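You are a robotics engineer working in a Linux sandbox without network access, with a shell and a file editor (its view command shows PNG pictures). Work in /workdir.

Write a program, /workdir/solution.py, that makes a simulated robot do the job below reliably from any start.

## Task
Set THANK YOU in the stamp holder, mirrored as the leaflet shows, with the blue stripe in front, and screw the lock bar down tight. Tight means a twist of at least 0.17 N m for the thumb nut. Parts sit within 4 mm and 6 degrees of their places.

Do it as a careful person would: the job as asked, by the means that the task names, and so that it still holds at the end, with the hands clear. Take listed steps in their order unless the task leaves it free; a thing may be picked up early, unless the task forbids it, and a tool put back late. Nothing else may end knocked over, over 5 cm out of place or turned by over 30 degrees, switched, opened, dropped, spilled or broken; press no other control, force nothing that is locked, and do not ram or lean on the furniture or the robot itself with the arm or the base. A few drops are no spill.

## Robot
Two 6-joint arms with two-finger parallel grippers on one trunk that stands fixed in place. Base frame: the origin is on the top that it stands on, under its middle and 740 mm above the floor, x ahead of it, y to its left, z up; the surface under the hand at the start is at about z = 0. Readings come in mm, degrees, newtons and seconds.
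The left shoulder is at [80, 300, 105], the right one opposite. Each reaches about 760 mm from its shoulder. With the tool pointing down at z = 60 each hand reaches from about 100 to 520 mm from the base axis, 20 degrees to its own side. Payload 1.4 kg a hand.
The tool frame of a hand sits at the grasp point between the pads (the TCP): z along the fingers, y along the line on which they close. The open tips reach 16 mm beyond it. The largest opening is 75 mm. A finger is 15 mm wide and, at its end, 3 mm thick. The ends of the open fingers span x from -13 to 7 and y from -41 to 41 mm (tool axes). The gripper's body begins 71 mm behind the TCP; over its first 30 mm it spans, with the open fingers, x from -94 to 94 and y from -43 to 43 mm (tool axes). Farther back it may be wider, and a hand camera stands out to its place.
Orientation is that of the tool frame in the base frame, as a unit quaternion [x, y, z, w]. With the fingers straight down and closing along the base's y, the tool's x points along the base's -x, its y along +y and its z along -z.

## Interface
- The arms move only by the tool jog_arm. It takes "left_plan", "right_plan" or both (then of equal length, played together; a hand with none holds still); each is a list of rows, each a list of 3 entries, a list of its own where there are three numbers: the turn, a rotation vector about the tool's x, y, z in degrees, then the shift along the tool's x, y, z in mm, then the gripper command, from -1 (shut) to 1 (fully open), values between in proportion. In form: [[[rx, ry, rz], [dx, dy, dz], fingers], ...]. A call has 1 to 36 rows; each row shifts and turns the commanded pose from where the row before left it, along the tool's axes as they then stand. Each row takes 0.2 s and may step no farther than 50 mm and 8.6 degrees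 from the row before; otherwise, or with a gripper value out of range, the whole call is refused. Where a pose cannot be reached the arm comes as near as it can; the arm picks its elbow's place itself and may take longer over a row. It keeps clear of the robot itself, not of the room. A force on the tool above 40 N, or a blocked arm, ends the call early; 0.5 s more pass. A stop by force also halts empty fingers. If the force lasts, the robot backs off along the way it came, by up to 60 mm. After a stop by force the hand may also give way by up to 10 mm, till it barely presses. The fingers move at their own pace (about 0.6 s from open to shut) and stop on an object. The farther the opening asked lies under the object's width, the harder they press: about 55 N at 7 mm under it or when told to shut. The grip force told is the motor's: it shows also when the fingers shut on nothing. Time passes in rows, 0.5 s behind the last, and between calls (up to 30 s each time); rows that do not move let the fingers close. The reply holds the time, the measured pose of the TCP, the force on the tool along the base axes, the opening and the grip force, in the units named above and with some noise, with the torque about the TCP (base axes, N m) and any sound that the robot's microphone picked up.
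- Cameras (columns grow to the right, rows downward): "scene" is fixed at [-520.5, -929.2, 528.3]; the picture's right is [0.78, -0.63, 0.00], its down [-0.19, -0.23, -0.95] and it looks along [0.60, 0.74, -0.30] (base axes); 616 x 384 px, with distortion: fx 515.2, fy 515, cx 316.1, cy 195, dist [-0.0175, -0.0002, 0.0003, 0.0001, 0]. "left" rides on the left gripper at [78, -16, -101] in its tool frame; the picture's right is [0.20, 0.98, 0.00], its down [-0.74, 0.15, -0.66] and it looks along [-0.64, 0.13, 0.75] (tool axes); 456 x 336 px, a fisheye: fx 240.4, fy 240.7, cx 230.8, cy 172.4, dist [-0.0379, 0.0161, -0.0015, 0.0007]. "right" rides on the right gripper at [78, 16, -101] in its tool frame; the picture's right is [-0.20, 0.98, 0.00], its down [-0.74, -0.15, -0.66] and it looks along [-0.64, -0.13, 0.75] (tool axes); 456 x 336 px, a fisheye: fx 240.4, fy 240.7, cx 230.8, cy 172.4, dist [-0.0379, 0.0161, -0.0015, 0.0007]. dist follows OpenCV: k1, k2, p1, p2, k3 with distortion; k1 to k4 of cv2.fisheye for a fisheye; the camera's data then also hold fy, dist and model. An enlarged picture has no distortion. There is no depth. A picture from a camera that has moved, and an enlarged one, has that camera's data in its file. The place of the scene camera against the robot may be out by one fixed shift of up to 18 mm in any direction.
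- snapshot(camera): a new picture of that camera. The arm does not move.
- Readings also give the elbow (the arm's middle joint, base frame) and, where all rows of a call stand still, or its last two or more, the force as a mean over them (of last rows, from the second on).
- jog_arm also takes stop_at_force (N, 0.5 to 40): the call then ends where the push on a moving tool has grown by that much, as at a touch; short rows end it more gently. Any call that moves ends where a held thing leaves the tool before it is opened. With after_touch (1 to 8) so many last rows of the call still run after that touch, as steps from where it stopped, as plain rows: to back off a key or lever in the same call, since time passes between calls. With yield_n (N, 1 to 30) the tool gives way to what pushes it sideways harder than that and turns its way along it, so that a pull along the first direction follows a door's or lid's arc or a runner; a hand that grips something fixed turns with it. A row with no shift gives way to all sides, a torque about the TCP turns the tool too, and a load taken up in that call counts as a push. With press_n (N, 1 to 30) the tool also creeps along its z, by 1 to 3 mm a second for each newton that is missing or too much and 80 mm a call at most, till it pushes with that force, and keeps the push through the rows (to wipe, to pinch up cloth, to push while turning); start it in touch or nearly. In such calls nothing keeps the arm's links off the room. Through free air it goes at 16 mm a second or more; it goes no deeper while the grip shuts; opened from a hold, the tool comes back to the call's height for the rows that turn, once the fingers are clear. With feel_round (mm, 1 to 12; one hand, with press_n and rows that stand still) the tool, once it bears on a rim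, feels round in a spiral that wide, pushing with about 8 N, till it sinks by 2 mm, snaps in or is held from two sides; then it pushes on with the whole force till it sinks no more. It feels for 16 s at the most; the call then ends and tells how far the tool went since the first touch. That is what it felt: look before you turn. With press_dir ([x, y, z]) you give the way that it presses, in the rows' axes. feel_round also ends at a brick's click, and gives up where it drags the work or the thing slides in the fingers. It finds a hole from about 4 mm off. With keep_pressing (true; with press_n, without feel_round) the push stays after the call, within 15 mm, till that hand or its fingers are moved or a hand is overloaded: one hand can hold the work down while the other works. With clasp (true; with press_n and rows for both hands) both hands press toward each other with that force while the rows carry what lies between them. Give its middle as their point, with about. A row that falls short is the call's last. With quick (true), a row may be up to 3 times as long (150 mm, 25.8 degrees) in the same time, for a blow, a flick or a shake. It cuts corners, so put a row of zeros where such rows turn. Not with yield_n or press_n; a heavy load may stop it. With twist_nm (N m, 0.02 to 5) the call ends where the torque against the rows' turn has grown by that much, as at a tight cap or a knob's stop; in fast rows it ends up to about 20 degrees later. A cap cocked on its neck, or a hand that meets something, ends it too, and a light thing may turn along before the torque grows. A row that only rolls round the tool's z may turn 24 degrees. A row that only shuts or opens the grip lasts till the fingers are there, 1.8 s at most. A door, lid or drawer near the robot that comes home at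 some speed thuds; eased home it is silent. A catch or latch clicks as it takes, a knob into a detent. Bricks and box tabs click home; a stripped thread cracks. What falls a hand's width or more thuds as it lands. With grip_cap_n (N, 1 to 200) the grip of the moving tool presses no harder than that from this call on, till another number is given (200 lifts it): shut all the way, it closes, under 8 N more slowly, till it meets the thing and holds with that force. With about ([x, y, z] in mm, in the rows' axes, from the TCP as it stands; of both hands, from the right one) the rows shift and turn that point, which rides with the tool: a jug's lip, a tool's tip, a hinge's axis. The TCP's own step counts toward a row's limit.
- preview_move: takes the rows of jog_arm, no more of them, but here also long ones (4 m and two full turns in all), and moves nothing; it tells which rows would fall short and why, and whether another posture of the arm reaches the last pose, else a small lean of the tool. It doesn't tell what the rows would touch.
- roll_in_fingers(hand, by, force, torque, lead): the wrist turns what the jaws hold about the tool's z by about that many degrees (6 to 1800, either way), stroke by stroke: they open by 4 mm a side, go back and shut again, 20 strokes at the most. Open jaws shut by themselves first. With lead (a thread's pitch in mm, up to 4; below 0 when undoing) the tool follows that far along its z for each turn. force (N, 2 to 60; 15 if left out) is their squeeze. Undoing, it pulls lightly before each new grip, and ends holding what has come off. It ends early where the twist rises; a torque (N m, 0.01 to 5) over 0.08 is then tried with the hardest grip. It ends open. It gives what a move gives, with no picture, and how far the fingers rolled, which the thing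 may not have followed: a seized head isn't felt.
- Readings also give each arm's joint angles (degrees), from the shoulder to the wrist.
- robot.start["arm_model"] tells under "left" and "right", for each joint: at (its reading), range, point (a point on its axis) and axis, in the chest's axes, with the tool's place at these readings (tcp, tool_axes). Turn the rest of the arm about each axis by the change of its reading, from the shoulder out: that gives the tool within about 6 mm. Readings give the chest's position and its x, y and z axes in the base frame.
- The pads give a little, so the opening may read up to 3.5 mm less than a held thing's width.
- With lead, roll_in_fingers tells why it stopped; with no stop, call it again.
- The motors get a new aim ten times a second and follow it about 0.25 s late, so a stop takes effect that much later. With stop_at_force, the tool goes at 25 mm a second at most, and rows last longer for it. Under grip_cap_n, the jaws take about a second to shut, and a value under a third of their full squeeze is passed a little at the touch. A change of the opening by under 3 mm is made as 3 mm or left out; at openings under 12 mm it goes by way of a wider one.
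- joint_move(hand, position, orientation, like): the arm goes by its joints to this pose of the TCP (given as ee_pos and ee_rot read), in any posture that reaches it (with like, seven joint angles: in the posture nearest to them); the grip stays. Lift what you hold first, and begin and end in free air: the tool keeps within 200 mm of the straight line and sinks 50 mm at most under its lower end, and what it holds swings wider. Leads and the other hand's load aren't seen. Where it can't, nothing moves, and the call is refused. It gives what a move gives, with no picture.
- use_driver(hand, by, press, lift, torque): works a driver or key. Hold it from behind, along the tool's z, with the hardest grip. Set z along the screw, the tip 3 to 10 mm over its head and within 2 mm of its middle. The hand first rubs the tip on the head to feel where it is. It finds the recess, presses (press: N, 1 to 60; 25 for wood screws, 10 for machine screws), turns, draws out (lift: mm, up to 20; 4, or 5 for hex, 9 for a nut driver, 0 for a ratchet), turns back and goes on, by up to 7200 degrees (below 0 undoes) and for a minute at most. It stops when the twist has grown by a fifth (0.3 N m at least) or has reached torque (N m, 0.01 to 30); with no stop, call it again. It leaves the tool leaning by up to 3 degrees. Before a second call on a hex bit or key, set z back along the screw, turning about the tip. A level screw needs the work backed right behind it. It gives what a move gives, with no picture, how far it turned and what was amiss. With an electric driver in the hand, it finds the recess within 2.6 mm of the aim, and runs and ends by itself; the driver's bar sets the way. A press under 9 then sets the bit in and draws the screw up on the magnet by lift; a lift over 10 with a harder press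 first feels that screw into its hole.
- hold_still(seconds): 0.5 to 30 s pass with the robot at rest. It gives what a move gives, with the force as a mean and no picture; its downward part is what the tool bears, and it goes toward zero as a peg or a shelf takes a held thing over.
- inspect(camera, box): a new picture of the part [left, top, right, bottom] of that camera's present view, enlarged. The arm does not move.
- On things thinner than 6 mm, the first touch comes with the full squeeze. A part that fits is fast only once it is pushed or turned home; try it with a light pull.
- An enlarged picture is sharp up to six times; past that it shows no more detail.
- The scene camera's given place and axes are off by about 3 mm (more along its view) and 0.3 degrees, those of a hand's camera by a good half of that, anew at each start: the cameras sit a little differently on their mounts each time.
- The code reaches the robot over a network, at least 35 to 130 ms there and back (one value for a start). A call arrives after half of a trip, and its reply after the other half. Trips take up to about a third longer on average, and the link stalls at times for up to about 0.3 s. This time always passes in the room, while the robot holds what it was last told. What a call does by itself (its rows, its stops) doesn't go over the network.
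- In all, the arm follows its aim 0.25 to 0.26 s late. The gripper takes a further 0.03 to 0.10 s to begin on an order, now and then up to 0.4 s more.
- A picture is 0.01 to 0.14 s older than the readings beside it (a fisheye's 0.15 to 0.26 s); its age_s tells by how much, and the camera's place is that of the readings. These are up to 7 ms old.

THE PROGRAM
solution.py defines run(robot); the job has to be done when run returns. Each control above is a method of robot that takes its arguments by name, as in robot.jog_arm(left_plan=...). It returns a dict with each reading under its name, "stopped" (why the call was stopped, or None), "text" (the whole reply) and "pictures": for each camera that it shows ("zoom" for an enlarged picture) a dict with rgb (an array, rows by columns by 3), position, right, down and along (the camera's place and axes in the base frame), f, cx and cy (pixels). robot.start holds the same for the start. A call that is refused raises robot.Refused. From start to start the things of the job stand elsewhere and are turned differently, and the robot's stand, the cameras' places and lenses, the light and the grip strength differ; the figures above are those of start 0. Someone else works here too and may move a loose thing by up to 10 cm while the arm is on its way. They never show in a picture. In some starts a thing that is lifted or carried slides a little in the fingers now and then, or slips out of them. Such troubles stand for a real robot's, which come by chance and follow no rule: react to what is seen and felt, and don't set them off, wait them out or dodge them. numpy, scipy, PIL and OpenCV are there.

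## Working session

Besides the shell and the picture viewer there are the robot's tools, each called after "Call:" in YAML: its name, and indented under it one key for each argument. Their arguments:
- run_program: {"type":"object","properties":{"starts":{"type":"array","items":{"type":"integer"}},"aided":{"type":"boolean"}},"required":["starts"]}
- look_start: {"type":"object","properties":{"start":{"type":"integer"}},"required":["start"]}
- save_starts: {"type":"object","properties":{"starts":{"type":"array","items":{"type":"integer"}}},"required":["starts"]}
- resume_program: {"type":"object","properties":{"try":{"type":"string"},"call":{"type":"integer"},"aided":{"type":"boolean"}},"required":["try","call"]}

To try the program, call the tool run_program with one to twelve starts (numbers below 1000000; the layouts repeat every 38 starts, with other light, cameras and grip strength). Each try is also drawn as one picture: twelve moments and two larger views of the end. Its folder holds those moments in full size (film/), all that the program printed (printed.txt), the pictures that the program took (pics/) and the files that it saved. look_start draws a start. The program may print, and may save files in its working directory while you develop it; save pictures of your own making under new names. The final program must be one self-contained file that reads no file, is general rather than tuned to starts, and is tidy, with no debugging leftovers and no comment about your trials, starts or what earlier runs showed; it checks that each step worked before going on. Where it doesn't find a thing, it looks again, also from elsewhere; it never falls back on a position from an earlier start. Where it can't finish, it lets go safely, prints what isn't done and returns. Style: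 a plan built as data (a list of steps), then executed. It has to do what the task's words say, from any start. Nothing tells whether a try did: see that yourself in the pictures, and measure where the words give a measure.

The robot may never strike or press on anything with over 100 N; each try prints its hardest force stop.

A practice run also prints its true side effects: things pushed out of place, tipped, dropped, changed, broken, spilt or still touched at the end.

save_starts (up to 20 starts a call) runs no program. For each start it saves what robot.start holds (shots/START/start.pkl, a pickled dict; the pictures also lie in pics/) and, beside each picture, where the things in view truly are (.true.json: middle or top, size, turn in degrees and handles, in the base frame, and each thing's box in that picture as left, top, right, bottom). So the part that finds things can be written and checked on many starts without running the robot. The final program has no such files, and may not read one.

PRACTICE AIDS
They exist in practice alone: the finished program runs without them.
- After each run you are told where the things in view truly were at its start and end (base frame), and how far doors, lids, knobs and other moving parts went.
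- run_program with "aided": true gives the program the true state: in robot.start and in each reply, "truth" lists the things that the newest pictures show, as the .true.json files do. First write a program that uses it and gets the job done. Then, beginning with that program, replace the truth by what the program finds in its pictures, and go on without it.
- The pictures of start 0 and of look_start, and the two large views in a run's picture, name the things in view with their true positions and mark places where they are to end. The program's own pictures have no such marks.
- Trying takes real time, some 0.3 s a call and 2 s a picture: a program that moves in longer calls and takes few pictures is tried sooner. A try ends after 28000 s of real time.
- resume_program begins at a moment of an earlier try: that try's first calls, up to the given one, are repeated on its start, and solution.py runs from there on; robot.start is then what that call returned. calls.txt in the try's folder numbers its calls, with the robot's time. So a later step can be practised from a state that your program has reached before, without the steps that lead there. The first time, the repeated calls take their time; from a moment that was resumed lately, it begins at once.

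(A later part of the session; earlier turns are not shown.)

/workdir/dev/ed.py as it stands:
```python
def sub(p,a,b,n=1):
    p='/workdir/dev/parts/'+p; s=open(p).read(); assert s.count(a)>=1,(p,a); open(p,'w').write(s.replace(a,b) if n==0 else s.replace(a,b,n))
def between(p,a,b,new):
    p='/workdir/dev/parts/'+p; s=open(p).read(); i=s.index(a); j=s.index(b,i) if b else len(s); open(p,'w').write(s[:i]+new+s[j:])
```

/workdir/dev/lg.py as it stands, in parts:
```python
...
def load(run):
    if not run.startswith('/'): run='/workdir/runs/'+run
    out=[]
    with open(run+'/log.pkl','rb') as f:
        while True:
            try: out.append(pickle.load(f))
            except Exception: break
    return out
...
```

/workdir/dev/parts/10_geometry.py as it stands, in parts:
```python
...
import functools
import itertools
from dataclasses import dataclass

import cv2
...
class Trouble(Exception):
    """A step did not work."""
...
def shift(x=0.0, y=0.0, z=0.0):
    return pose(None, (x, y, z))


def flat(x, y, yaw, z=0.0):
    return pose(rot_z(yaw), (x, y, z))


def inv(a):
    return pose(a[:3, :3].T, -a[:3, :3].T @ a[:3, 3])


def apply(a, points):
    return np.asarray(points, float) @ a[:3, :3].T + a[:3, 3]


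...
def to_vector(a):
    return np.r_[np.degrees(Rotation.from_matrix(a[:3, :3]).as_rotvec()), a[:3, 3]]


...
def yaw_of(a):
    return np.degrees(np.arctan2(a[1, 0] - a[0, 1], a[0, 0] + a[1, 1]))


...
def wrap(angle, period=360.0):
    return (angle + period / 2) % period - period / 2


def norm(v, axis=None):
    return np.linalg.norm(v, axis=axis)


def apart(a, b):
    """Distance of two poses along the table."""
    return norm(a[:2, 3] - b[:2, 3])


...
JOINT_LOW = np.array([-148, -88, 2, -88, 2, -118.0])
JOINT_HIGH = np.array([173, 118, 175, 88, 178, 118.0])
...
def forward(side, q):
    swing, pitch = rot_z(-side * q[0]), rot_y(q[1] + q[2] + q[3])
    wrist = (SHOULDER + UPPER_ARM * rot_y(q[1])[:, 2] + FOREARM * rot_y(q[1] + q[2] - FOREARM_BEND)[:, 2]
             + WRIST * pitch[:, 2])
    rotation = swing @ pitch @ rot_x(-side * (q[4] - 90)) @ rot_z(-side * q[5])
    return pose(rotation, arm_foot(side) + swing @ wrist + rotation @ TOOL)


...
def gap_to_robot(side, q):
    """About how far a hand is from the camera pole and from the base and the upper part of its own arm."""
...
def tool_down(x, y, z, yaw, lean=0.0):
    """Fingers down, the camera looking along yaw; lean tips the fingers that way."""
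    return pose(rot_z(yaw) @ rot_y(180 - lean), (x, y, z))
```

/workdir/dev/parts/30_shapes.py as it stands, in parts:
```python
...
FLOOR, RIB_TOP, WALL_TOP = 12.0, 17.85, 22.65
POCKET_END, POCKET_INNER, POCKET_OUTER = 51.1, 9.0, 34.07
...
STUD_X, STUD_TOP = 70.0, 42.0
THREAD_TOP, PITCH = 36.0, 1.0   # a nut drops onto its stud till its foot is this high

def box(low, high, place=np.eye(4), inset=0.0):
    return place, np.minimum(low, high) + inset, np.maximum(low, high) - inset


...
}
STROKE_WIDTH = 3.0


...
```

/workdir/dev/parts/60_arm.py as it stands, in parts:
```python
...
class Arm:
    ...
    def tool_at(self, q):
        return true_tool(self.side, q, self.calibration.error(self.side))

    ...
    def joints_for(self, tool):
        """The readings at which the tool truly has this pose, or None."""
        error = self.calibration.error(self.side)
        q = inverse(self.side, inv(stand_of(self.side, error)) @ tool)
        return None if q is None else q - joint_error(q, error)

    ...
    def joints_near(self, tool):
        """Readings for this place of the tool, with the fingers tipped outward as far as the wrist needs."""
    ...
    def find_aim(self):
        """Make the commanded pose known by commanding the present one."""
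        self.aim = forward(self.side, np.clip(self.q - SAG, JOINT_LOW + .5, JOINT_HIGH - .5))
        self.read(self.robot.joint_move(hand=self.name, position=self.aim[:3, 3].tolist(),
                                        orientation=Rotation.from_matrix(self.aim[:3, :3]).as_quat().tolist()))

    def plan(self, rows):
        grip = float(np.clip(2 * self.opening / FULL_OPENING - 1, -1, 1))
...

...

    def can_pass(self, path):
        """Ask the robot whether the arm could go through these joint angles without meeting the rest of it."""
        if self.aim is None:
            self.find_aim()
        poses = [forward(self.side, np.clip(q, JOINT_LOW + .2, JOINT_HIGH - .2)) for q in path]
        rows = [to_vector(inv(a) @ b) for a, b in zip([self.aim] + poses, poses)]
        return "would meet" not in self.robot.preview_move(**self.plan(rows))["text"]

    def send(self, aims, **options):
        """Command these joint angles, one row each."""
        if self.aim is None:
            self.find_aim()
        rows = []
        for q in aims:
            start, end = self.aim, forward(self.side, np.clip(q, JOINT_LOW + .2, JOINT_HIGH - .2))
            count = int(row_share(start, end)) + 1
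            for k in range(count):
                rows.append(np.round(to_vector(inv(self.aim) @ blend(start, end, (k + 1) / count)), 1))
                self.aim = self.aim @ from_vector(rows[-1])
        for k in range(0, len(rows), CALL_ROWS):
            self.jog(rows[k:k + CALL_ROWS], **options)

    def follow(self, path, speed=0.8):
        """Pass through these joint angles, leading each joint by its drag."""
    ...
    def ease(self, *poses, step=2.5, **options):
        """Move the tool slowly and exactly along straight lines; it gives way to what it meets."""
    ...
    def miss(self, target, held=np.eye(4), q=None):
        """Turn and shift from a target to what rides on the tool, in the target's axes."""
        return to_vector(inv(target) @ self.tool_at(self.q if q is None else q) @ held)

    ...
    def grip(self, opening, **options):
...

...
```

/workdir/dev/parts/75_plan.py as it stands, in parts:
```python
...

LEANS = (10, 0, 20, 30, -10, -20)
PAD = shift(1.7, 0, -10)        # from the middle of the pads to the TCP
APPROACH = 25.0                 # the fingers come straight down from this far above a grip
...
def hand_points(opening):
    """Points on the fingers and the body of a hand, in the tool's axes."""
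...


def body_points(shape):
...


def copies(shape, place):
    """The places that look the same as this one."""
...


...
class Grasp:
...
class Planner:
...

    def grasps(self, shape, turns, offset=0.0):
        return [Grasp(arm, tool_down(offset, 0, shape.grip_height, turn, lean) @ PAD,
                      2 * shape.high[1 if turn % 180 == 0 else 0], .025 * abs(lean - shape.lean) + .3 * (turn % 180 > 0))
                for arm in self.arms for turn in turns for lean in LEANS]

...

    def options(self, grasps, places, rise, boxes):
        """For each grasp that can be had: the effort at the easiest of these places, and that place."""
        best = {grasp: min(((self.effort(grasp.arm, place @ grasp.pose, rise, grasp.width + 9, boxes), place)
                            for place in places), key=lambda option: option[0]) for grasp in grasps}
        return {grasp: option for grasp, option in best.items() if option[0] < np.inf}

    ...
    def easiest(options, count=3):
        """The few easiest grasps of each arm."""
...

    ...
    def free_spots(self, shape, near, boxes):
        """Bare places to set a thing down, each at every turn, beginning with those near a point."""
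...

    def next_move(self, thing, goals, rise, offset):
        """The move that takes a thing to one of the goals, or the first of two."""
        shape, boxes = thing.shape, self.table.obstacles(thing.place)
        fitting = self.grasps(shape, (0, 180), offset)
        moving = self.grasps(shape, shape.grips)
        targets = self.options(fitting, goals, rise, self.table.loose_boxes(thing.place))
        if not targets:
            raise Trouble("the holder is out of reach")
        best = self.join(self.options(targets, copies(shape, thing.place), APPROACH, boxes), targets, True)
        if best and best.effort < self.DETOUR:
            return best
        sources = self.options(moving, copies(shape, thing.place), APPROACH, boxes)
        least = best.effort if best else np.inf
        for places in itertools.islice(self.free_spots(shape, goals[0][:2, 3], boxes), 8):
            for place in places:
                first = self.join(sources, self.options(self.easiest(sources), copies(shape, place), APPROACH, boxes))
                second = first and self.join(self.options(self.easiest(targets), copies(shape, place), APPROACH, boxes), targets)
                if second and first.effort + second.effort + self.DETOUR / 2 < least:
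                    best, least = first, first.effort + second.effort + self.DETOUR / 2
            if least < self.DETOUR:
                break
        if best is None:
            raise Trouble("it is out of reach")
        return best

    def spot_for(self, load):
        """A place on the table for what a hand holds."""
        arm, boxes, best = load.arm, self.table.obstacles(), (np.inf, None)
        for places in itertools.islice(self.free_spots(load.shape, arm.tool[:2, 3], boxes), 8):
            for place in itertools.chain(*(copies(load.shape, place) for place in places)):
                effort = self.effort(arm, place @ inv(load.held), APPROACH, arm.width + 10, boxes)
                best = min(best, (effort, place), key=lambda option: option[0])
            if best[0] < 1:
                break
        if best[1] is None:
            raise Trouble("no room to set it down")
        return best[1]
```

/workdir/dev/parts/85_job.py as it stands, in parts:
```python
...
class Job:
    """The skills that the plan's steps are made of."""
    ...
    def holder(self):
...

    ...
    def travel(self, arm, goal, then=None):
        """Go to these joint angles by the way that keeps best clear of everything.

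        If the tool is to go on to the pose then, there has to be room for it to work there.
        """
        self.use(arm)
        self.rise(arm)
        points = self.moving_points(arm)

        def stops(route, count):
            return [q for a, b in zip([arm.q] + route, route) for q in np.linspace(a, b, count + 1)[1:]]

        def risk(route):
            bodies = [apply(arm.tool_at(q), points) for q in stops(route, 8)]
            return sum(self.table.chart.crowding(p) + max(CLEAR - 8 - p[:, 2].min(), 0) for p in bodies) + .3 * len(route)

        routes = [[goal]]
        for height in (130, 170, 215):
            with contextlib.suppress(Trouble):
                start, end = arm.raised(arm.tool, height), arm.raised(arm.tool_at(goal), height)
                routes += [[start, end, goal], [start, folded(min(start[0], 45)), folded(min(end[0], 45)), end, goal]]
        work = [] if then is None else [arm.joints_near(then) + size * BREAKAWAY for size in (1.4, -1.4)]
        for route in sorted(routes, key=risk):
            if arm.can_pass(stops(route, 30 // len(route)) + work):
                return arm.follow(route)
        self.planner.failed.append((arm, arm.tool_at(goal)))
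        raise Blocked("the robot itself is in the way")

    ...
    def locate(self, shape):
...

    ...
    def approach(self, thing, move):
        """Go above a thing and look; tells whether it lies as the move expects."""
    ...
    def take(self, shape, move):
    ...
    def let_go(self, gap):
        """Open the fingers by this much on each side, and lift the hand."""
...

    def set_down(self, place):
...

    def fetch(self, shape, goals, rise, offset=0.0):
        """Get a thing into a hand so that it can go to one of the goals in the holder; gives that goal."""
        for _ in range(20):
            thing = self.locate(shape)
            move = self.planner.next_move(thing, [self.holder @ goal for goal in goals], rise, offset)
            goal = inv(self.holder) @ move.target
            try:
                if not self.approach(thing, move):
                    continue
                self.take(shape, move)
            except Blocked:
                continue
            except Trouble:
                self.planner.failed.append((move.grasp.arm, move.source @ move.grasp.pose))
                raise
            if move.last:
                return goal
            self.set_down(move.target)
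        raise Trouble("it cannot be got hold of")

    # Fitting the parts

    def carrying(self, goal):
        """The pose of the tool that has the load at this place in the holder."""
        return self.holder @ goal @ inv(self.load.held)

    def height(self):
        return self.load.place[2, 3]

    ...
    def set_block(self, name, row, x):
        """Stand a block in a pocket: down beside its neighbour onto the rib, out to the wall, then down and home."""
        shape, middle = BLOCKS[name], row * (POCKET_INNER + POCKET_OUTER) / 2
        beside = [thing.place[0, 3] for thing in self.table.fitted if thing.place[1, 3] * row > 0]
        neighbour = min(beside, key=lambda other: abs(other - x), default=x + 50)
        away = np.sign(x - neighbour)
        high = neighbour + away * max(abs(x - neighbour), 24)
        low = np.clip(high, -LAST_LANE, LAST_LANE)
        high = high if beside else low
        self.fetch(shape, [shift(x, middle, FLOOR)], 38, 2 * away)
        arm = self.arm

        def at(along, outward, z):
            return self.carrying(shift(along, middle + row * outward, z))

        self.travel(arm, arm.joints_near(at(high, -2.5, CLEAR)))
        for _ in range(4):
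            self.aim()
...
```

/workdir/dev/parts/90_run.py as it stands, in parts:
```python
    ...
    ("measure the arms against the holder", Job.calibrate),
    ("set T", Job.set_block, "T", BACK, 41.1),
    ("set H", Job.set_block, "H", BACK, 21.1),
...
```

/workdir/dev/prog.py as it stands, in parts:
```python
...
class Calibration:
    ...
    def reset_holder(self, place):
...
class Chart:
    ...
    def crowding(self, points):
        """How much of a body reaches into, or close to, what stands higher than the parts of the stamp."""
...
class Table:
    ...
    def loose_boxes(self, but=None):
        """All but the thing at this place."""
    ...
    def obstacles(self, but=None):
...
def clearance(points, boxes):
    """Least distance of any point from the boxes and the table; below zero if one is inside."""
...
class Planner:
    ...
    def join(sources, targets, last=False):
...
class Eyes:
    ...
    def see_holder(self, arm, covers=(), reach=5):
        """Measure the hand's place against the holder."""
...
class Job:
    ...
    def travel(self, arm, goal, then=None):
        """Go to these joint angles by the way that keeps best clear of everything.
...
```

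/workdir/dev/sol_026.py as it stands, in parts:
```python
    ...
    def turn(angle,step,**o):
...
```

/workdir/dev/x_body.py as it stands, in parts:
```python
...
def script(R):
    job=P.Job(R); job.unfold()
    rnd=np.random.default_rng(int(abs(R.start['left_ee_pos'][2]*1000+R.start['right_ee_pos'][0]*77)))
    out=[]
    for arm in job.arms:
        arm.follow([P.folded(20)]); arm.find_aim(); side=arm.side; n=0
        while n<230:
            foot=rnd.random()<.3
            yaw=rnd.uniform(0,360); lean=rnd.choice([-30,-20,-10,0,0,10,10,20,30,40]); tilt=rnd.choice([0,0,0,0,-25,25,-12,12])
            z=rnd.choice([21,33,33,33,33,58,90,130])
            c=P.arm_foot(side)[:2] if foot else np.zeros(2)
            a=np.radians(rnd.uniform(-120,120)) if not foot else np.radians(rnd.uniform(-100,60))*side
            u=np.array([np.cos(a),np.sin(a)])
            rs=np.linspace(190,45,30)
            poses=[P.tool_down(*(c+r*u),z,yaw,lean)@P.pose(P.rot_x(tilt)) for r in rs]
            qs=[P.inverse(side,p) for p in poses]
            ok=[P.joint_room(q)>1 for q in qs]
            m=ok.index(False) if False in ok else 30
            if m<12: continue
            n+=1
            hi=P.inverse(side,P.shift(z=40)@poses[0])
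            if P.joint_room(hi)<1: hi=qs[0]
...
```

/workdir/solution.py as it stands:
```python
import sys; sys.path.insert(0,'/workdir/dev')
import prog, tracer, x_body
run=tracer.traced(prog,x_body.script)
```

```bash
cd /workdir/runs && ls -d 02[4-9]* 030* | tr '\n' ' '; grep -l "left the tool\|slipped\|shifted" */out.txt; for r in 027_start9 028_start13 028_start9; do echo == $r; grep -m1 -B6 -A6 "left the tool\|slipped" $r/out.txt | cut -c1-200; done; grep -c "thud" 030*/out.txt; grep -h "  load" 030*/out.txt | python -c "
import sys,re,numpy as np
v=np.array([[float(x) for x in re.findall(r'-?\d+\.\d*',l.split('[')[-1])] for l in sys.stdin])
print(len(v),np.percentile(abs(v),[50,90,99,100],axis=0).round(1))"
```

```text
024_start2 024_start21 024_start9 025_start2 025_start21 025_start9 026_start2 026_start21 026_start9 027_start21 027_start9 028_start0 028_start13 028_start17 028_start2 028_start21 028_start4 029_start21 030_start10 030_start13 030_start21 030_start3 030_start47 030_start5 030_start6 030_start7 030_start8 030_start9 027_start9/out.txt
028_start0/out.txt
028_start13/out.txt
028_start2/out.txt
030_start21/out.txt
== 027_start9
 124  140   holder 0.67 0.94 s2.2 [-0.2  0.3  0.2 -0.6  1.3 -0.4]
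 126  146   holder 0.52 0.95 s3.0 [-0.8 -0.3  0.1  2.6 -1.1  0.5]
 126  146 ===== set T
 126  146 move T right turn 180 lean 30 (421 -80 -167) -> (283 -27 -96) effort 2.8 last
 131  155   measure 0.59 1.00 s1.7 [-0.3  0.5  0.4 -1.1 -1.  -1.2]
 133  163  took w23.2 [ 0.3 -0.2 -0.1  0.9  0.1 -1.4]
   #134 jog_arm: stopped in row 11 (right hand): the held thing left the tool; the commanded pose is now the measured one
set T: stopped in row 11 (right hand): the held thing left the tool; the commanded pose is now the measured one
 134  166 RECOVER
 170  206   find_holder left 0.50 0.96 s4.2 [ 0.3  0.8  0.  -2.6 -0.2  2.9] (266 17 -96)
 179  211   find_holder left 0.57 1.00 s2.2 [-0.1  0.5 -0.3 -1.2 -0.9  0.1] (266 17 -96)
 221  256   find_holder right 0.56 0.96 s2.1 [-0.  -0.3 -0.8  0.8  0.6  0.7] (266 17 -96)
 237  271 holder (266 17 -96) A(276 314 92)0.6 nut(126 -124 0)1.1 N(409 248 62)2.4 K(339 183 64)1.8 V(275 316 -89)3.1 heart(293 155 -96)1.8 U(255 196 127)3.1 bar(393 29 57)3.1 H(110 133 155)1.9 heart(
== 028_start13
 113  138   holder 0.67 0.97 s2.8 [ 0.2  0.3  0.1  1.1 -0.9 -1.3]
 115  144   holder 0.47 0.95 s1.3 [ 0.1  0.2  0.1  0.1 -0.4  0.6]
 115  144 ===== set T
 115  144 move T right turn 0 lean 10 (247 72 103) -> (310 -75 0) effort 0.0 DETOUR
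 120  149   measure 0.59 1.00 s1.8 [ 0.1 -1.1 -0.1  1.1 -0.2  0.4]
 122  158  took w23.0 [ 0.   0.2  0.  -0.1  0.  -1.4]
   #124 jog_arm: stopped in row 22 (right hand): the held thing left the tool; the commanded pose is now the measured one
set T: stopped in row 22 (right hand): the held thing left the tool; the commanded pose is now the measured one
 124  165 RECOVER
 146  190   find_holder left 0.65 1.00 s2.5 [ 0.5  0.2  0.5  0.  -1.4  1.6] (357 48 -84)
 160  205   find_holder left 0.64 0.99 s2.0 [ 0.1  0.2 -0.5 -1.6 -0.6  1. ] (357 48 -84)
 169  211   find_holder left 0.63 1.00 s3.4 [-0.2  0.7 -0.2 -1.5 -0.9  0.9] (357 48 -84)
 174  215   find_holder left 0.68 1.00 s2.7 [ 0.1  0.4 -0.1 -2.  -1.2  1. ] (357 49 -84)
== 028_start9
030_start10/out.txt:0
030_start13/out.txt:0
030_start21/out.txt:0
030_start3/out.txt:0
030_start47/out.txt:0
030_start5/out.txt:0
030_start6/out.txt:0
030_start7/out.txt:0
030_start8/out.txt:0
030_start9/out.txt:1
380 [[0.1 0.3 0.1 0.4 0.7 0.4]
 [0.3 0.7 0.3 1.5 1.2 0.9]
 [0.5 1.8 0.5 3.3 1.7 1.6]
 [0.6 4.3 0.7 4.2 2.2 1.7]]grep: 028_start9/out.txt: No such file or directory
```

```bash
cd /workdir
cd dev && cat > /tmp/t1.py <<'E'
import json,glob,numpy as np,sys
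sys.path.insert(0,'/workdir/dev'); import prog as P
for s in (1,18,22,28,30,31,34,35):
    T={}
    for f in glob.glob(f'/workdir/shots/{s}/pics/*.true.json'):
        d=json.load(open(f)); d=d if isinstance(d,list) else d.get('things',d)
        for t in d:
            if 'centre' in t: T[(t['name'],tuple(t['centre']))]=t
    h=[t for (n,c),t in T.items() if 'holder' in n][0]; H=np.array(h['centre'][:2])
    o=sorted((np.linalg.norm(np.array(c[:2])-H),n.replace('letter ','').replace(' block','')) for (n,c) in T)
    print(s,H,h['yaw'],' '.join('%s:%.0f'%(n,d) for d,n in o[1:8]))
E
python /tmp/t1.py; ls /workdir/runs | head -40 | tr '\n' ' '; grep -l "holder" /workdir/dev/x_*.py /workdir/dev/e*.py 2>/dev/null
```

```text
1 [368.  20.] 96.0 lock bar:88 k:132 y:144 t:157 thumb nut:168 n:171 a:201
18 [315.  69.] 89.0 heart:121 n:138 y:145 a:168 t:171 lock bar:173 heart:194
22 [338.   8.] 102.0 a:146 o:148 lock bar:149 t:157 k:169 heart:187 h:218
28 [321. 482.] 85.0 o:90 lock bar:111 t:118 u:145 y:153 thumb nut:172 thumb nut:180
30 [363.  23.] 85.0 t:101 lock bar:122 h:166 v:196 y:205 thumb nut:213 n:222
31 [331.  37.] -1.0 thumb nut:103 y:141 heart:148 lock bar:148 n:172 k:175 a:178
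34 [274. -11.] -164.0 y:130 a:140 thumb nut:143 lock bar:160 thumb nut:177 u:182 e:184
35 [334.  32.] -112.0 lock bar:148 t:154 y:155 n:161 a:176 thumb nut:176 u:211
002_start1 004_start9 005_start9 006_start9 007_start9 008_start0 008_start17 008_start4 008_start9 009_start9 010_start9 011_start9 012_start9 013_start4 014_start2 014_start28 015_start0 015_start1 015_start13 015_start21 015_start31 015_start9 016_start21 017_start21 018_start21 019_start9 020_start21 020_start4 021_start21 022_start9 023_start9 024_start2 024_start21 024_start9 025_start2 025_start21 025_start9 026_start2 026_start21 026_start9 /workdir/dev/x_drop.py
/workdir/dev/e6.py
/workdir/dev/exp.py
```

Call:
look_start:
  start: 1

```text
clock: 0.0
left_ee_pos: [398.2, 293.3, 113.3]
left_ee_rot: [-0.005, 1.0, -0.007, -0.004]
left_force: [0.5, -0.4, -0.6]
left_ft_torque: [-0.02, 0.01, 0.02]
left_gripper_width: 75.1
left_grasp_force: 0.1
left_joint angles: [0.6, 25.0, 0.0, 76.6, 78.7, 89.2, 1.1]
left_elbow: [191.9, 299.1, 343.9]
right_ee_pos: [398.8, -294.5, 122.1]
right_ee_rot: [-0.01, 1.0, 0.006, -0.007]
right_force: [0.7, -0.2, -0.7]
right_ft_torque: [-0.01, 0.01, 0.01]
right_gripper_width: 75.1
right_grasp_force: 0.0
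right_joint angles: [0.7, 25.8, 0.0, 73.7, 81.4, 89.3, -0.4]
right_elbow: [194.9, -298.0, 343.1]
chest position: [0.2, 0.3, 104.9]
chest axes: [[1.0, 0.0, 0.0], [0.0, 1.0, 0.0], [0.0, 0.0, 1.0]]
pictures: runs/032_start1/pics/000_scene.png, runs/032_start1/pics/000_right.png, runs/032_start1/pics/000_left.png
```

View /workdir/runs/032_start1/pics/000_scene.png

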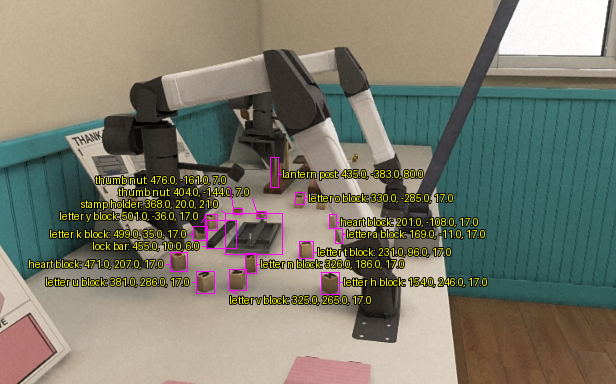

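```bash
cd /workdir/runs && ls 016_start21 017_start21 013_start4 012_start9; cat ../dev/e6.py | head -40; for r in 013_start4 016_start21 017_start21; do head -c 600 $r/solution.py; echo; done
```

```text
012_start9:
calls.txt
film
film.png
log.pkl
pics
printed.txt
solution.py

013_start4:
calls.txt
film
film.png
pics
printed.txt
pulse.npy
solution.py

016_start21:
calls.txt
film
film.png
pics
printed.txt
solution.py

017_start21:
calls.txt
film
film.png
pics
printed.txt
solution.py
from rep import *
import re,glob
ims=[]
for run in ('028_start17','028_start4','028_start0','028_start2'):
    L=load(run); txt=open(glob.glob('/workdir/runs/'+run)[0]+'/out.txt').read()
    for m in re.finditer(r'move nut (\w+) turn (\S+) lean (\S+).*last\n.*\n.*took.*\n *(\d+) ',txt):
        i=int(m.group(4)); v,a=view(L,i); v2,_=view(L,i+1)
        tr=[t for t in L[0][2]['truth'] if 'holder' in t['name']][0]; H=P.flat(*tr['centre'][:2],tr['yaw'])@P.shift(y=3.5)
        g=P.inv(v2.camera())@H
        fit=[P.box(P.Block.low,P.Block.high,P.shift(x,y,12),.3) for x in(-39,-19,1,21,41) for y in(-21.5,21.5)]
        s=P.fit_shape(v2,P.HOLDER,g,25,(5,5,5,15,15,15),[(g@p,l,h) for p,l,h in fit],starts=10)
        g=P.inv(v.camera())@v2.camera()@s.pose
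        x=70*np.sign(P.apply(P.inv(g)@v.tool,(0,0,0))[0])
        nut=[P.box((-10,-10,-3),(10,10,11),v.tool@P.shift(-1.7))]
        st=P.Stud(x); s2=P.fit_shape(v,st,g,3,(.1,.1,.1,2,2,2),starts=3)
        print(run,i,'%.2f %.2f | %.2f %.2f'%(s.score,s.shown,s2.score,s2.shown),P.to_vector(P.inv(g)@s2.pose),np.sqrt(np.diag(s2.cov)))
        k=3; im=cv2.resize(v.picture['rgb'][...,::-1],None,fx=k,fy=k,interpolation=cv2.INTER_CUBIC)
        draw(v,g,st.edges(P.inv(g)[:3,3])[:,:3],im,(0,0,255),k); draw(v,s2.pose,st.edges(P.inv(s2.pose)[:3,3])[:,:3],im,(0,255,0),k)
        c=(v.pixels(P.apply(s2.pose,[x,0,38]))*k).astype(int); big=np.pad(im,((400,400),(400,400),(0,0)))
        ims.append(big[c[1]+220:c[1]+580,c[0]+220:c[0]+580])
while len(ims)%5: ims.append(ims[0]*0)
cv2.imwrite('/tmp/a.png',np.vstack([np.hstack(ims[i:i+5]) for i in range(0,len(ims),5)]))
import sys; sys.path.insert(0,'/workdir/dev')
from ex import *
def run(robot):
    robot=Log(robot); rng=np.random.default_rng(0); out=[]
    d=np.array([.55,1.1,.85,.8,.6,.9])
    for h,T in(('left',down(320,20,110,-90)),('right',down(240,-60,110,20))):
        a=Arm(robot,h); a.jm(down(330,200*SIDE[h],130,0)); a.line(T); q0=ik(h,T); print(q0)
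        def now(r): return ik(h,meas(r,h))
        g=np.array([0,.2,.2,0,0,0])
        for i in range(160):
            if i%8==0:
                q=now(a.last); q=now(a.jm(fk(h,q-g)))
            while True:
                n=1+i%2; s=np.where(abs(q-g-
import sys; sys.path.insert(0,'/workdir/dev')
from exp import *
def run(robot):
    R=Rig(robot); R.start()
    for a in R.arms:
        R.calibrate(a); print(R.cal.error(a.side))
        for t in R.truth():
            p=R.world(t)[:3,3]
            if not any(k in t['name'] for k in('block','nut','bar')) or p[1]*a.side<0 or p[1]<-290: continue
            rad=p[:2]-arm_foot(a.side)[:2]; az=np.degrees(np.arctan2(rad[1],rad[0]))
            for k,(roll,ahead) in enumerate(((0,45),(60,0))):
                R.travel(a,flat(p[0],p[1],az+roll)@tool_down(ahead,0,65,0),80)
                R.r.tag=di
import sys; sys.path.insert(0,'/workdir/dev')
from exp import *
def run(robot):
    R=Rig(robot); R.start()
    for a in R.arms:
        R.calibrate(a); print(R.cal.error(a.side))
        for t in R.truth():
            p=R.world(t)[:3,3]
            if not any(k in t['name'] for k in('block','nut','bar')) or p[1]*a.side<0 or p[1]<-290: continue
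            rad=p[:2]-arm_foot(a.side)[:2]; az=np.degrees(np.arctan2(rad[1],rad[0]))
            for k,(roll,ahead) in enumerate(((0,45),(60,0))):
                R.travel(a,flat(p[0],p[1],az+roll)@tool_down(ahead,0,65,0),80)
                R.r.tag=di
```

```bash
cd /workdir/dev && cp -r parts parts_030 && python - <<'E'
from ed import *
sub('10_geometry.py','import itertools\n','import itertools\nimport re\n')
between('60_arm.py','    def can_pass(self, path):','    def send(self',
'''    def passable(self, path):
        """Ask the robot through how many of these joint angles the arm could go before it meets the rest of it."""
        poses = [forward(self.side, np.clip(q, JOINT_LOW + .2, JOINT_HIGH - .2)) for q in path]
        rows = [to_vector(inv(a) @ b) for a, b in zip([self.aim] + poses, poses)]
        meeting = re.search(r"row (\\d+): the arm would meet", self.robot.preview_move(**self.plan(rows))["text"])
        return int(meeting[1]) - 1 if meeting else len(path)

''')
between('85_job.py','        for route in sorted(routes, key=risk):','        self.planner.failed.append((arm, arm.tool_at(goal)))',
'''        arm.find_aim()
        for route in sorted(routes, key=risk):
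            path = stops(route, 30 // len(route))
            passed = arm.passable(path + work)
            if passed == len(path + work):
                return arm.follow(route)
            if passed >= len(path):
                break
''')
# planner
between('75_plan.py','    def grasps(self, shape','    def options(self',
'''    def grasps(self, shape, turns, leans, away=0):
        """Grips on a standing thing; away is the side of its x on which it will have no neighbour."""
        grasps = []
        for arm, turn, lean in itertools.product(self.arms, turns, leans):
            overhang = max(.2 * (lean - 10) * away * np.cos(np.radians(turn)), 0)
            tool = tool_down(away * min(2 + overhang, 5), 0, shape.grip_height, turn, lean) @ PAD
            effort = .025 * abs(lean - shape.lean) + .1 * max(abs(lean) - 25, 0) + .3 * (turn % 180 > 0) + .6 * overhang
            grasps.append(Grasp(arm, tool, 2 * shape.high[1 if turn % 180 == 0 else 0], effort))
        return grasps

    def effort(self, arm, tool, rise, opening, boxes):
        """How awkward it is to have the tool at this pose, and rise mm above it."""
        joints = [arm.joints_for(shift(z=z) @ tool) for z in (rise, 0)]
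        room = min(map(joint_room, joints))
        if room < 3:
            return np.inf
        gap = min(gap_to_robot(arm.side, q) for q in joints)
        if gap < 0:
            return np.inf
        points = apply(tool, hand_points(opening))
        failures = sum(other is arm and apart(tool, bad) < 40 and norm(to_vector(inv(tool) @ bad)[:3]) < 9
                       for other, bad in self.failed)
        return (.1 * max(10 - room, 0) + .08 * max(55 - joints[1][2], 0) + .015 * max(35 - gap, 0) ** 2 + 15 * failures
                + .3 * max(5 - clearance(points, boxes), 0) ** 2 + self.table.chart.crowding(points))

''')
sub('75_plan.py','LEANS = (10, 0, 20, 30, -10, -20)\n','LEANS, STEEP_LEANS = (10, 0, 20, 30, -10, -20), (40, -30)\n')
between('75_plan.py','    def next_move(self','    def spot_for(self',
'''    def removals(self, thing, near, boxes):
        """For one free spot after another: the moves that bring a thing there."""
        shape = thing.shape
        sources = self.options(self.grasps(shape, shape.grips, LEANS + STEEP_LEANS), copies(shape, thing.place), APPROACH,
                               self.table.obstacles(thing.place))
        for places in itertools.islice(self.free_spots(shape, near, boxes), 8):
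            moves = [self.join(sources, self.options(self.easiest(sources), copies(shape, place), APPROACH, boxes))
                     for place in places]
            yield [move for move in moves if move]

    def next_move(self, thing, goals, rise, away):
        """The move that takes a thing to one of the goals, or the first of two."""
        shape, boxes = thing.shape, self.table.obstacles(thing.place)
        targets = self.options(self.grasps(shape, (0, 180), LEANS, away), goals, rise, self.table.loose_boxes(thing.place))
        if not targets:
            raise Trouble("the holder is out of reach")
        best = self.join(self.options(targets, copies(shape, thing.place), APPROACH, boxes), targets, True)
        least = best.effort if best else np.inf
        spots = self.removals(thing, goals[0][:2, 3], boxes)
        while least > self.DETOUR and (moves := next(spots, None)) is not None:
            for first in moves:
                second = self.join(self.options(self.easiest(targets), copies(shape, first.target), APPROACH, boxes), targets)
                if second and first.effort + second.effort + self.DETOUR / 2 < least:
                    best, least = first, first.effort + second.effort + self.DETOUR / 2
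        if best is None:
            raise Trouble("it is out of reach")
        return best

    def aside(self, thing, room):
        """The move that takes a thing out of a box."""
        spots = self.removals(thing, thing.place[:2, 3], self.table.obstacles(thing.place) + [room])
        moves = list(itertools.chain(*itertools.islice(spots, 3)))
        if not moves:
            raise Trouble(f"{thing.shape.name} is out of reach")
        return min(moves, key=lambda move: move.effort)

''')
between('85_job.py','    def fetch(self','    # Fitting the parts',
'''    def pick_up(self, thing, move):
        """Take hold of a thing as the move says; tells whether that was possible."""
        try:
            if not self.approach(thing, move):
                return False
            self.take(thing.shape, move)
        except Blocked:
            return False
        except Trouble:
            self.planner.failed.append((move.grasp.arm, move.source @ move.grasp.pose))
            raise
        return True

    def fetch(self, shape, goals, rise, away=0):
        """Get a thing into a hand so that it can go to one of the goals in the holder; gives that goal."""
        for _ in range(20):
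            thing = self.locate(shape)
            move = self.planner.next_move(thing, [self.holder @ goal for goal in goals], rise, away)
            goal = inv(self.holder) @ move.target
            if self.pick_up(thing, move):
                if move.last:
                    return goal
                self.set_down(move.target)
        raise Trouble("it cannot be got hold of")

    # Turning the holder

    def stroke(self, poses, yaws, worth):
        """The best arm, and the first and last of a falling run of yaws through which it can turn the hand.

        poses gives the tool's pose for a yaw, and worth what a stroke between two yaws is good for.
        """
        best = (0,)
        for arm in self.arms:
            efforts = np.array([self.planner.effort(arm, poses(yaw), 15, 34, []) for yaw in yaws])
            for i, j in itertools.combinations(range(len(yaws)), 2):
                option = (worth(yaws[i], yaws[j]) - 10 * efforts[i:j + 1].max(), arm, yaws[i], yaws[j])
                best = max(best, option, key=lambda option: option[0])
        if len(best) == 1:
            raise Trouble("it is out of reach")
        return best[1:]

    def make_room(self):
        """Take the stamp's parts out of the circle that the holder sweeps; tells whether that is clear now."""
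        for _ in range(10):
            near = [thing for thing in self.table.loose if SWEPT_RADIUS > norm(
                apply(thing.place, body_points(thing.shape))[:, :2] - self.holder[:2, 3], 1).min()]
            if not near or any(thing.shape.name in SPARE_LETTERS for thing in near):
                return not near
            move = self.planner.aside(near[0], box((-SWEPT_RADIUS,) * 3, (SWEPT_RADIUS,) * 3, flat(*self.holder[:2, 3], 0)))
            if self.pick_up(near[0], move):
                self.set_down(move.target)
        return False

    def face_front(self):
        """Turn the holder by its rib till the blue stripe is in front."""
        def missing():
            return wrap(FRONT_YAW - yaw_of(self.holder))

        def round_rib(yaw, lift=0.0):
            return self.holder @ tool_down(0, 0, FLOOR + 7 + lift, yaw) @ PAD

        def worth(a, b):
            turns = [end - start for start, end in ((a, b), (b, a)) if start % 180 == 0]
            return max((abs(missing()) - abs(wrap(missing() - turn)) for turn in turns), default=-1)

        for _ in range(5):
            if abs(missing()) < 30:
                return
            if not self.make_room():
                raise Trouble("there is no room to turn it")
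            arm, start, end = self.stroke(round_rib, np.arange(360, -361, -10), worth)
            if start % 180 or abs(wrap(missing() - (end - start))) > abs(wrap(missing() - (start - end))) and end % 180 == 0:
                start, end = end, start
            arm.opening = 2 * POCKET_INNER + 20
            self.travel(arm, arm.joints_near(round_rib(start, CLEAR - FLOOR)))
            self.eyes.see_holder(arm)
            arm.ease(round_rib(start, 16), round_rib(start, 15), round_rib(start), step=4)
            if abs(arm.miss(round_rib(start))[3:]).max() > 4:
                raise Trouble("the fingers did not get round its rib")
            arm.grip(0, grip_cap_n=200)
            if not -4 < arm.width - 2 * POCKET_INNER < 1.5:
                raise Trouble("the grip missed its rib")
            held = inv(arm.tool) @ self.holder
            try:
                arm.follow([arm.joints_for(round_rib(yaw)) for yaw in np.linspace(start, end, 40)[1:]], .4)
            finally:
                self.calibration.reset_holder(arm.tool @ held)
            self.let_go(7)
            self.eyes.see_holder(arm, reach=10)
        raise Trouble("it does not turn")

''')
sub('85_job.py','self.fetch(shape, [shift(x, middle, FLOOR)], 38, 2 * away)','self.fetch(shape, [shift(x, middle, FLOOR)], 38, away)')
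sub('30_shapes.py','THREAD_TOP, PITCH','SWEPT_RADIUS = 113.0  # the holder needs this much room to turn\nFRONT_YAW = -90.0     # the turn at which its stripe is toward the robot\nTHREAD_TOP, PITCH')
sub('30_shapes.py','STROKE_WIDTH = 3.0','STROKE_WIDTH = 3.0\nSPARE_LETTERS = ("V", "E", "L")')
sub('90_run.py','''    ("set T",''','''    ("turn the blue stripe to the front", Job.face_front),
    ("set T",''')
E
grep -n "best_stroke" -r parts hooks.py
```

```text
parts/85_job.py:410:    def best_stroke(self, nut):
parts/85_job.py:456:        arm, start, end = self.best_stroke(nut)
hooks.py:55:    wrap(P.Job,'best_stroke',None,lambda r,*a:say(' stroke',r[0].name,r[1:]))
```

```bash
cd /workdir/runs && grep -h "on_studs" 030*/out.txt 028*/out.txt| cut -c10-170 | awk '{print}' | grep bar; grep -h "on_studs" 030*/out.txt | grep nut | cut -c10-170 | head -8; awk '/===== put the lock/,/===== put the right/' 030_start6/out.txt | cut -c1-160 | grep -v "blocked\|find_holder" | head -70
```

```text
  on_studs 0.29 0.55 s0.0 [-0.3 -0.4 -0.1  1.  -0.6  1.6] None TRUE bar[-1 1 24 y0 t0]
  on_studs 0.36 0.52 s0.0 [ 0.5  0.8 -0.1  0.3  0.3 -0.2] None TRUE bar[0 -1 24 y0 t0]
  on_studs 0.41 0.59 s0.0 [ 0.4  0.4 -0.  -1.7  0.6  1.4] [ 0.4  0.4 -0.  -1.7  0.6 19.2] TRUE bar[0 0 24 y0 t0]
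  on_studs 0.42 0.72 s0.0 [-0.  -0.8 -0.3  1.5  0.  11.1] [-0.  -0.8 -0.3  1.5  0.  28.9] TRUE bar[1 -0 36 y180 t0]
  on_studs 0.45 0.68 s0.0 [ 1.5 -1.  -0.1  1.1  1.3 -1.4] [ 1.5 -1.  -0.1  1.1  1.3 16.5] TRUE bar[1 1 24 y0 t0]
  on_studs 0.36 0.58 s0.0 [ 1.3 -0.2  0.6 -0.4  1.2  0.6] None TRUE bar[0 -0 24 y0 t0]
  on_studs 0.52 0.66 s0.0 [-0.5 -0.5 -0.  -0.6  0.2 12. ] [-0.5 -0.5 -0.  -0.6  0.2 29.8] TRUE bar[-1 1 36 y0 t0]
  on_studs 0.32 0.62 s0.0 [ 0.  -0.2  0.1 -0.7  0.2  0.5] None TRUE bar[-0 -1 24 y180 t0]
  on_studs 0.44 0.91 s0.0 [-0.4  0.8  0.1 -1.9  0.2 11.2] [-0.4  0.8  0.1 -1.9  0.2 29.1] TRUE bar[-2 0 36 y0 t0]
  on_studs 0.71 1.00 s0.0 [-0.2 -0.3  0.   0.2  0.2  0. ] [-0.2 -0.3  0.  70.2  0.2 36. ] TRUE nut[70 1 42 y82 t0]
  on_studs 0.68 1.00 s0.0 [-0.1  0.3  0.  -0.8 -0.3  1.8] [ -0.1   0.3   0.  -70.8  -0.3  37.8] TRUE nut[-70 0 42 y-2 t0] nut[70 1 42 y82 t0]
  on_studs 0.77 1.00 s0.0 [-0.3 -0.1 -0.   0.1 -0.1  0.1] [-0.3 -0.1 -0.  70.1 -0.1 36.1] TRUE nut[70 -1 42 y25 t0]
  on_studs 0.75 1.00 s0.0 [-0.1  0.  -0.  -0.8  0.1  1.4] [ -0.1   0.   -0.  -70.8   0.1  37.4] TRUE nut[-70 -0 42 y-125 t0] nut[70 -1 42 y25 t0]
  on_studs 0.69 1.00 s0.0 [-0.1 -0.5  0.  -0.7 -0.1 -0. ] [-0.1 -0.5  0.  69.3 -0.1 36. ] TRUE nut[70 -0 42 y-171 t0]
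  on_studs 0.73 1.00 s0.0 [-0.1 -0.6  0.  -0.4 -0.5  0.6] [ -0.1  -0.6   0.  -70.4  -0.5  36.6] TRUE nut[70 0 42 y-171 t0] nut[-70 0 42 y-83 t0]
  on_studs 0.72 1.00 s0.0 [-0.1 -0.6  0.  -0.2  0.2  0.6] [-0.1 -0.6  0.  69.8  0.2 36.6] TRUE nut[70 -0 42 y-16 t0]
  on_studs 0.74 1.00 s0.0 [-0.2 -0.1  0.  -1.3  0.4  0.7] [ -0.2  -0.1   0.  -71.3   0.4  36.7] TRUE nut[70 -0 42 y-16 t0] nut[-70 0 42 y-147 t0]
 545  977 ===== put the lock bar on
 545  977 move bar right turn 180 lean 30 (371 28 -104) -> (258 51 -89) effort 10.0 last
 557  992   measure 0.44 0.95 s1.3 [ 1.5  0.4  0.  -0.5  0.8 -1.7]
 559 1001  took w16.6 [0.1 0.2 0.1 0.4 0.  0.3]
 564 1006   load 0.55 0.69 s0.0 [ 0.1  0.4 -0.4  5.5  0.3  0.7] [-0.   0.1 -0.3  1.7  0.8 -1.3]
 565 1006   holder 0.48 0.52 s3.5 [ 0.4 -0.5 -0.1  2.1 -0.3  2.2]
 566 1012   at [-0.1 -0.7 -0.2  2.6  0.1 41.8]
 567 1016   at [-0.  -0.5  0.1  1.3 -1.4 43.2]
 570 1029   at [ 0.6  0.1 -0.1 -0.3  1.5 39.3]
 571 1029   load 0.56 0.69 s0.0 [ 0.   0.2  0.   3.8 -0.5  2. ] [ 0.   0.2 -0.3  2.4  0.8 -1.2]
   #572 jog_arm: the right tool went since the first touch: [-0.7, 0.3, -0.6]
 572 1046   at [ 0.7  6.8  1.4 -0.7  3.1 40.1]
 575 1052   at [-0.2  0.4  0.7 -3.5 -2.  61.1]
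 576 1052   load 0.55 0.69 s0.0 [ 0.5 -0.9  0.   3.1 -0.3  1.9] [ 0.   0.  -0.3  2.8  0.7 -0.8]
 577 1052   holder 0.50 0.50 s3.2 [ 0.5 -0.4 -0.1  1.5  0.1  2.5]
 578 1058   at [-0.  -0.5 -0.1  2.  -0.2 44.6]
 579 1062   at [-0.2 -0.6 -0.1  2.1  0.  42.1]
 580 1066   at [-0.1 -0.6 -0.   1.9 -0.5 41.6]
 581 1069   at [-0.  -0.4  0.   1.4 -0.7 43. ]
 582 1075   at [ 0.6  0.7  0.1 -2.2  1.9 39.9]
   #583 jog_arm: the right tool went since the first touch: [-0.3, -0.1, -0.2]
 583 1093   at [ 1.4  3.   0.2 -2.1  4.1 39.7]
 585 1099   at [ 0.7  1.2  0.1 -3.9  2.8 39.9]
 586 1103   at [ 0.1 -0.2 -0.1  2.6 -0.  58.4]
 587 1103   load 0.55 0.69 s0.0 [-0.1 -0.6 -0.   2.7 -0.3  1.6] [ 0.  -0.  -0.3  3.2  0.7 -0.6]
 588 1103   holder 0.48 0.52 s1.0 [-0.1  0.1 -0.  -1.  -0.1 -0.3]
 589 1109   at [-0.1 -0.4  0.   1.4 -0.3 43.5]
 593 1126   at [ 0.5  0.8 -0.1 -1.5  1.5 40. ]
   #594 jog_arm: the right tool went since the first touch: [0.1, -0.2, -0.3]
 594 1144   at [ 1.6  1.8 -0.5 -3.1  2.8 39.4]
 596 1150   at [ 0.9  1.1 -0.1 -3.5  2.8 40.2]
 597 1154   at [ 0.3 -0.  -0.2  0.8  0.2 59.5]
 598 1154   load 0.52 0.69 s0.0 [-0.  -0.5 -0.   2.3 -0.3  1.3] [ 0.  -0.2 -0.3  3.6  0.7 -0.4]
 599 1154   holder 0.49 0.52 s3.2 [ 0.5 -0.4 -0.1  1.7  0.   2.2]
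 600 1160   at [-0.2 -0.6 -0.1  1.9 -0.6 42.5]
 604 1176   at [ 0.6  0.8 -0.1 -1.3  1.7 40.1]
   #605 jog_arm: the right tool went since the first touch: [-0.3, 0.0, -0.4]
 605 1194   at [-0.7  4.6  0.6 -1.6  4.4 39.3]
 607 1200   at [ 0.3  1.1  0.1 -3.3  1.8 40.1]
 608 1205   at [-0.1 -0.7 -0.3  3.7 -0.7 55.9]
 609 1205   load 0.55 0.69 s0.0 [-0.2 -0.4 -0.   2.1 -0.3  1.1] [ 0.  -0.2 -0.3  3.8  0.7 -0.3]
 610 1205   holder 0.47 0.54 s3.3 [ 0.6 -0.3 -0.1  1.6  1.   2.5]
 611 1210   at [-0.1 -0.5 -0.1  2.6 -0.9 42.8]
 615 1227   at [ 0.5  0.8 -0.1 -1.7  1.6 39.8]
   #616 jog_arm: the right tool went since the first touch: [-0.2, 0.0, -0.5]
 616 1245   at [ 0.   2.8 -0.1 -1.7  4.6 39. ]
 618 1251   at [ 0.3  1.3  0.  -2.8  1.8 40. ]
 619 1255   at [ 0.2  0.1 -0.1  0.1  1.1 57.7]
 620 1255   load 0.52 0.69 s0.0 [ 0.1 -0.3  0.   1.9 -0.2  1.1] [ 0.  -0.2 -0.3  4.   0.7 -0.3]
 621 1255   holder 0.49 0.52 s2.7 [ 0.6 -0.4 -0.1  1.3  0.1  1.9]
 622 1261   at [-0.3 -0.8 -0.1  2.1 -1.  42.2]
 623 1264   at [-0.  -0.4 -0.1  2.1 -0.5 43.1]
 625 1274   at [ 0.7  0.9 -0.2 -1.6  2.2 40. ]
   #626 jog_arm: the right tool went since the first touch: [-0.2, -0.1, -0.3]
 626 1292   at [-1.2  1.8 -0.  -1.3  4.9 38.8]
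 628 1299   at [ 0.6  1.2  0.  -3.1  2.3 40.2]
 629 1303   at [ 0.3 -0.  -0.2  1.1  1.4 56.8]
put the lock bar on: it does not go on
 629 1303 RECOVER
 634 1308   load 0.67 0.69 s0.0 [-0.8 -0.6 -0.1  2.1 -0.4  1.3] [-0.  -0.3 -0.3  4.2  0.6 -0.2]
 637 1316   at [ -0.   -0.1  -1.2  48.2 -73.6  -1.5]
 639 1320 move bar right turn 180 lean 10 (185 1 -90) -> (258 50 -89) effort 0.3 last
 645 1322 NOT THERE bar
 743 1425 holder (258 50 -89) V(223 269 -88)1.3 nut(20 -77 0)1.3 E(228 -240 -86)1.3 L(162 -240 -96)4.0 nut(320 -192 -0)4.7 pics 299
put the lock bar on: it is nowhere to be seen
 743 1425 RECOVER
 841 1522 holder (258 50 -89) V(222 271 -89)1.4 nut(20 -75 -0)1.4 E(230 -241 -84)1.8 L(164 -241 -96)3.1 nut(323 -192 -0)2.1 pics 369
put the lock bar on: it is nowhere to be seen
 841 1522 RECOVER
 939 1620 holder (258 50 -89) V(222 269 -89)1.4 nut(311 -196 0)1.4 L(155 -244 -97)1.4 nut(20 -78 0)1.3 bar(183 1 90)0.8 E(228 -240 -86)1.9 pics 441
```

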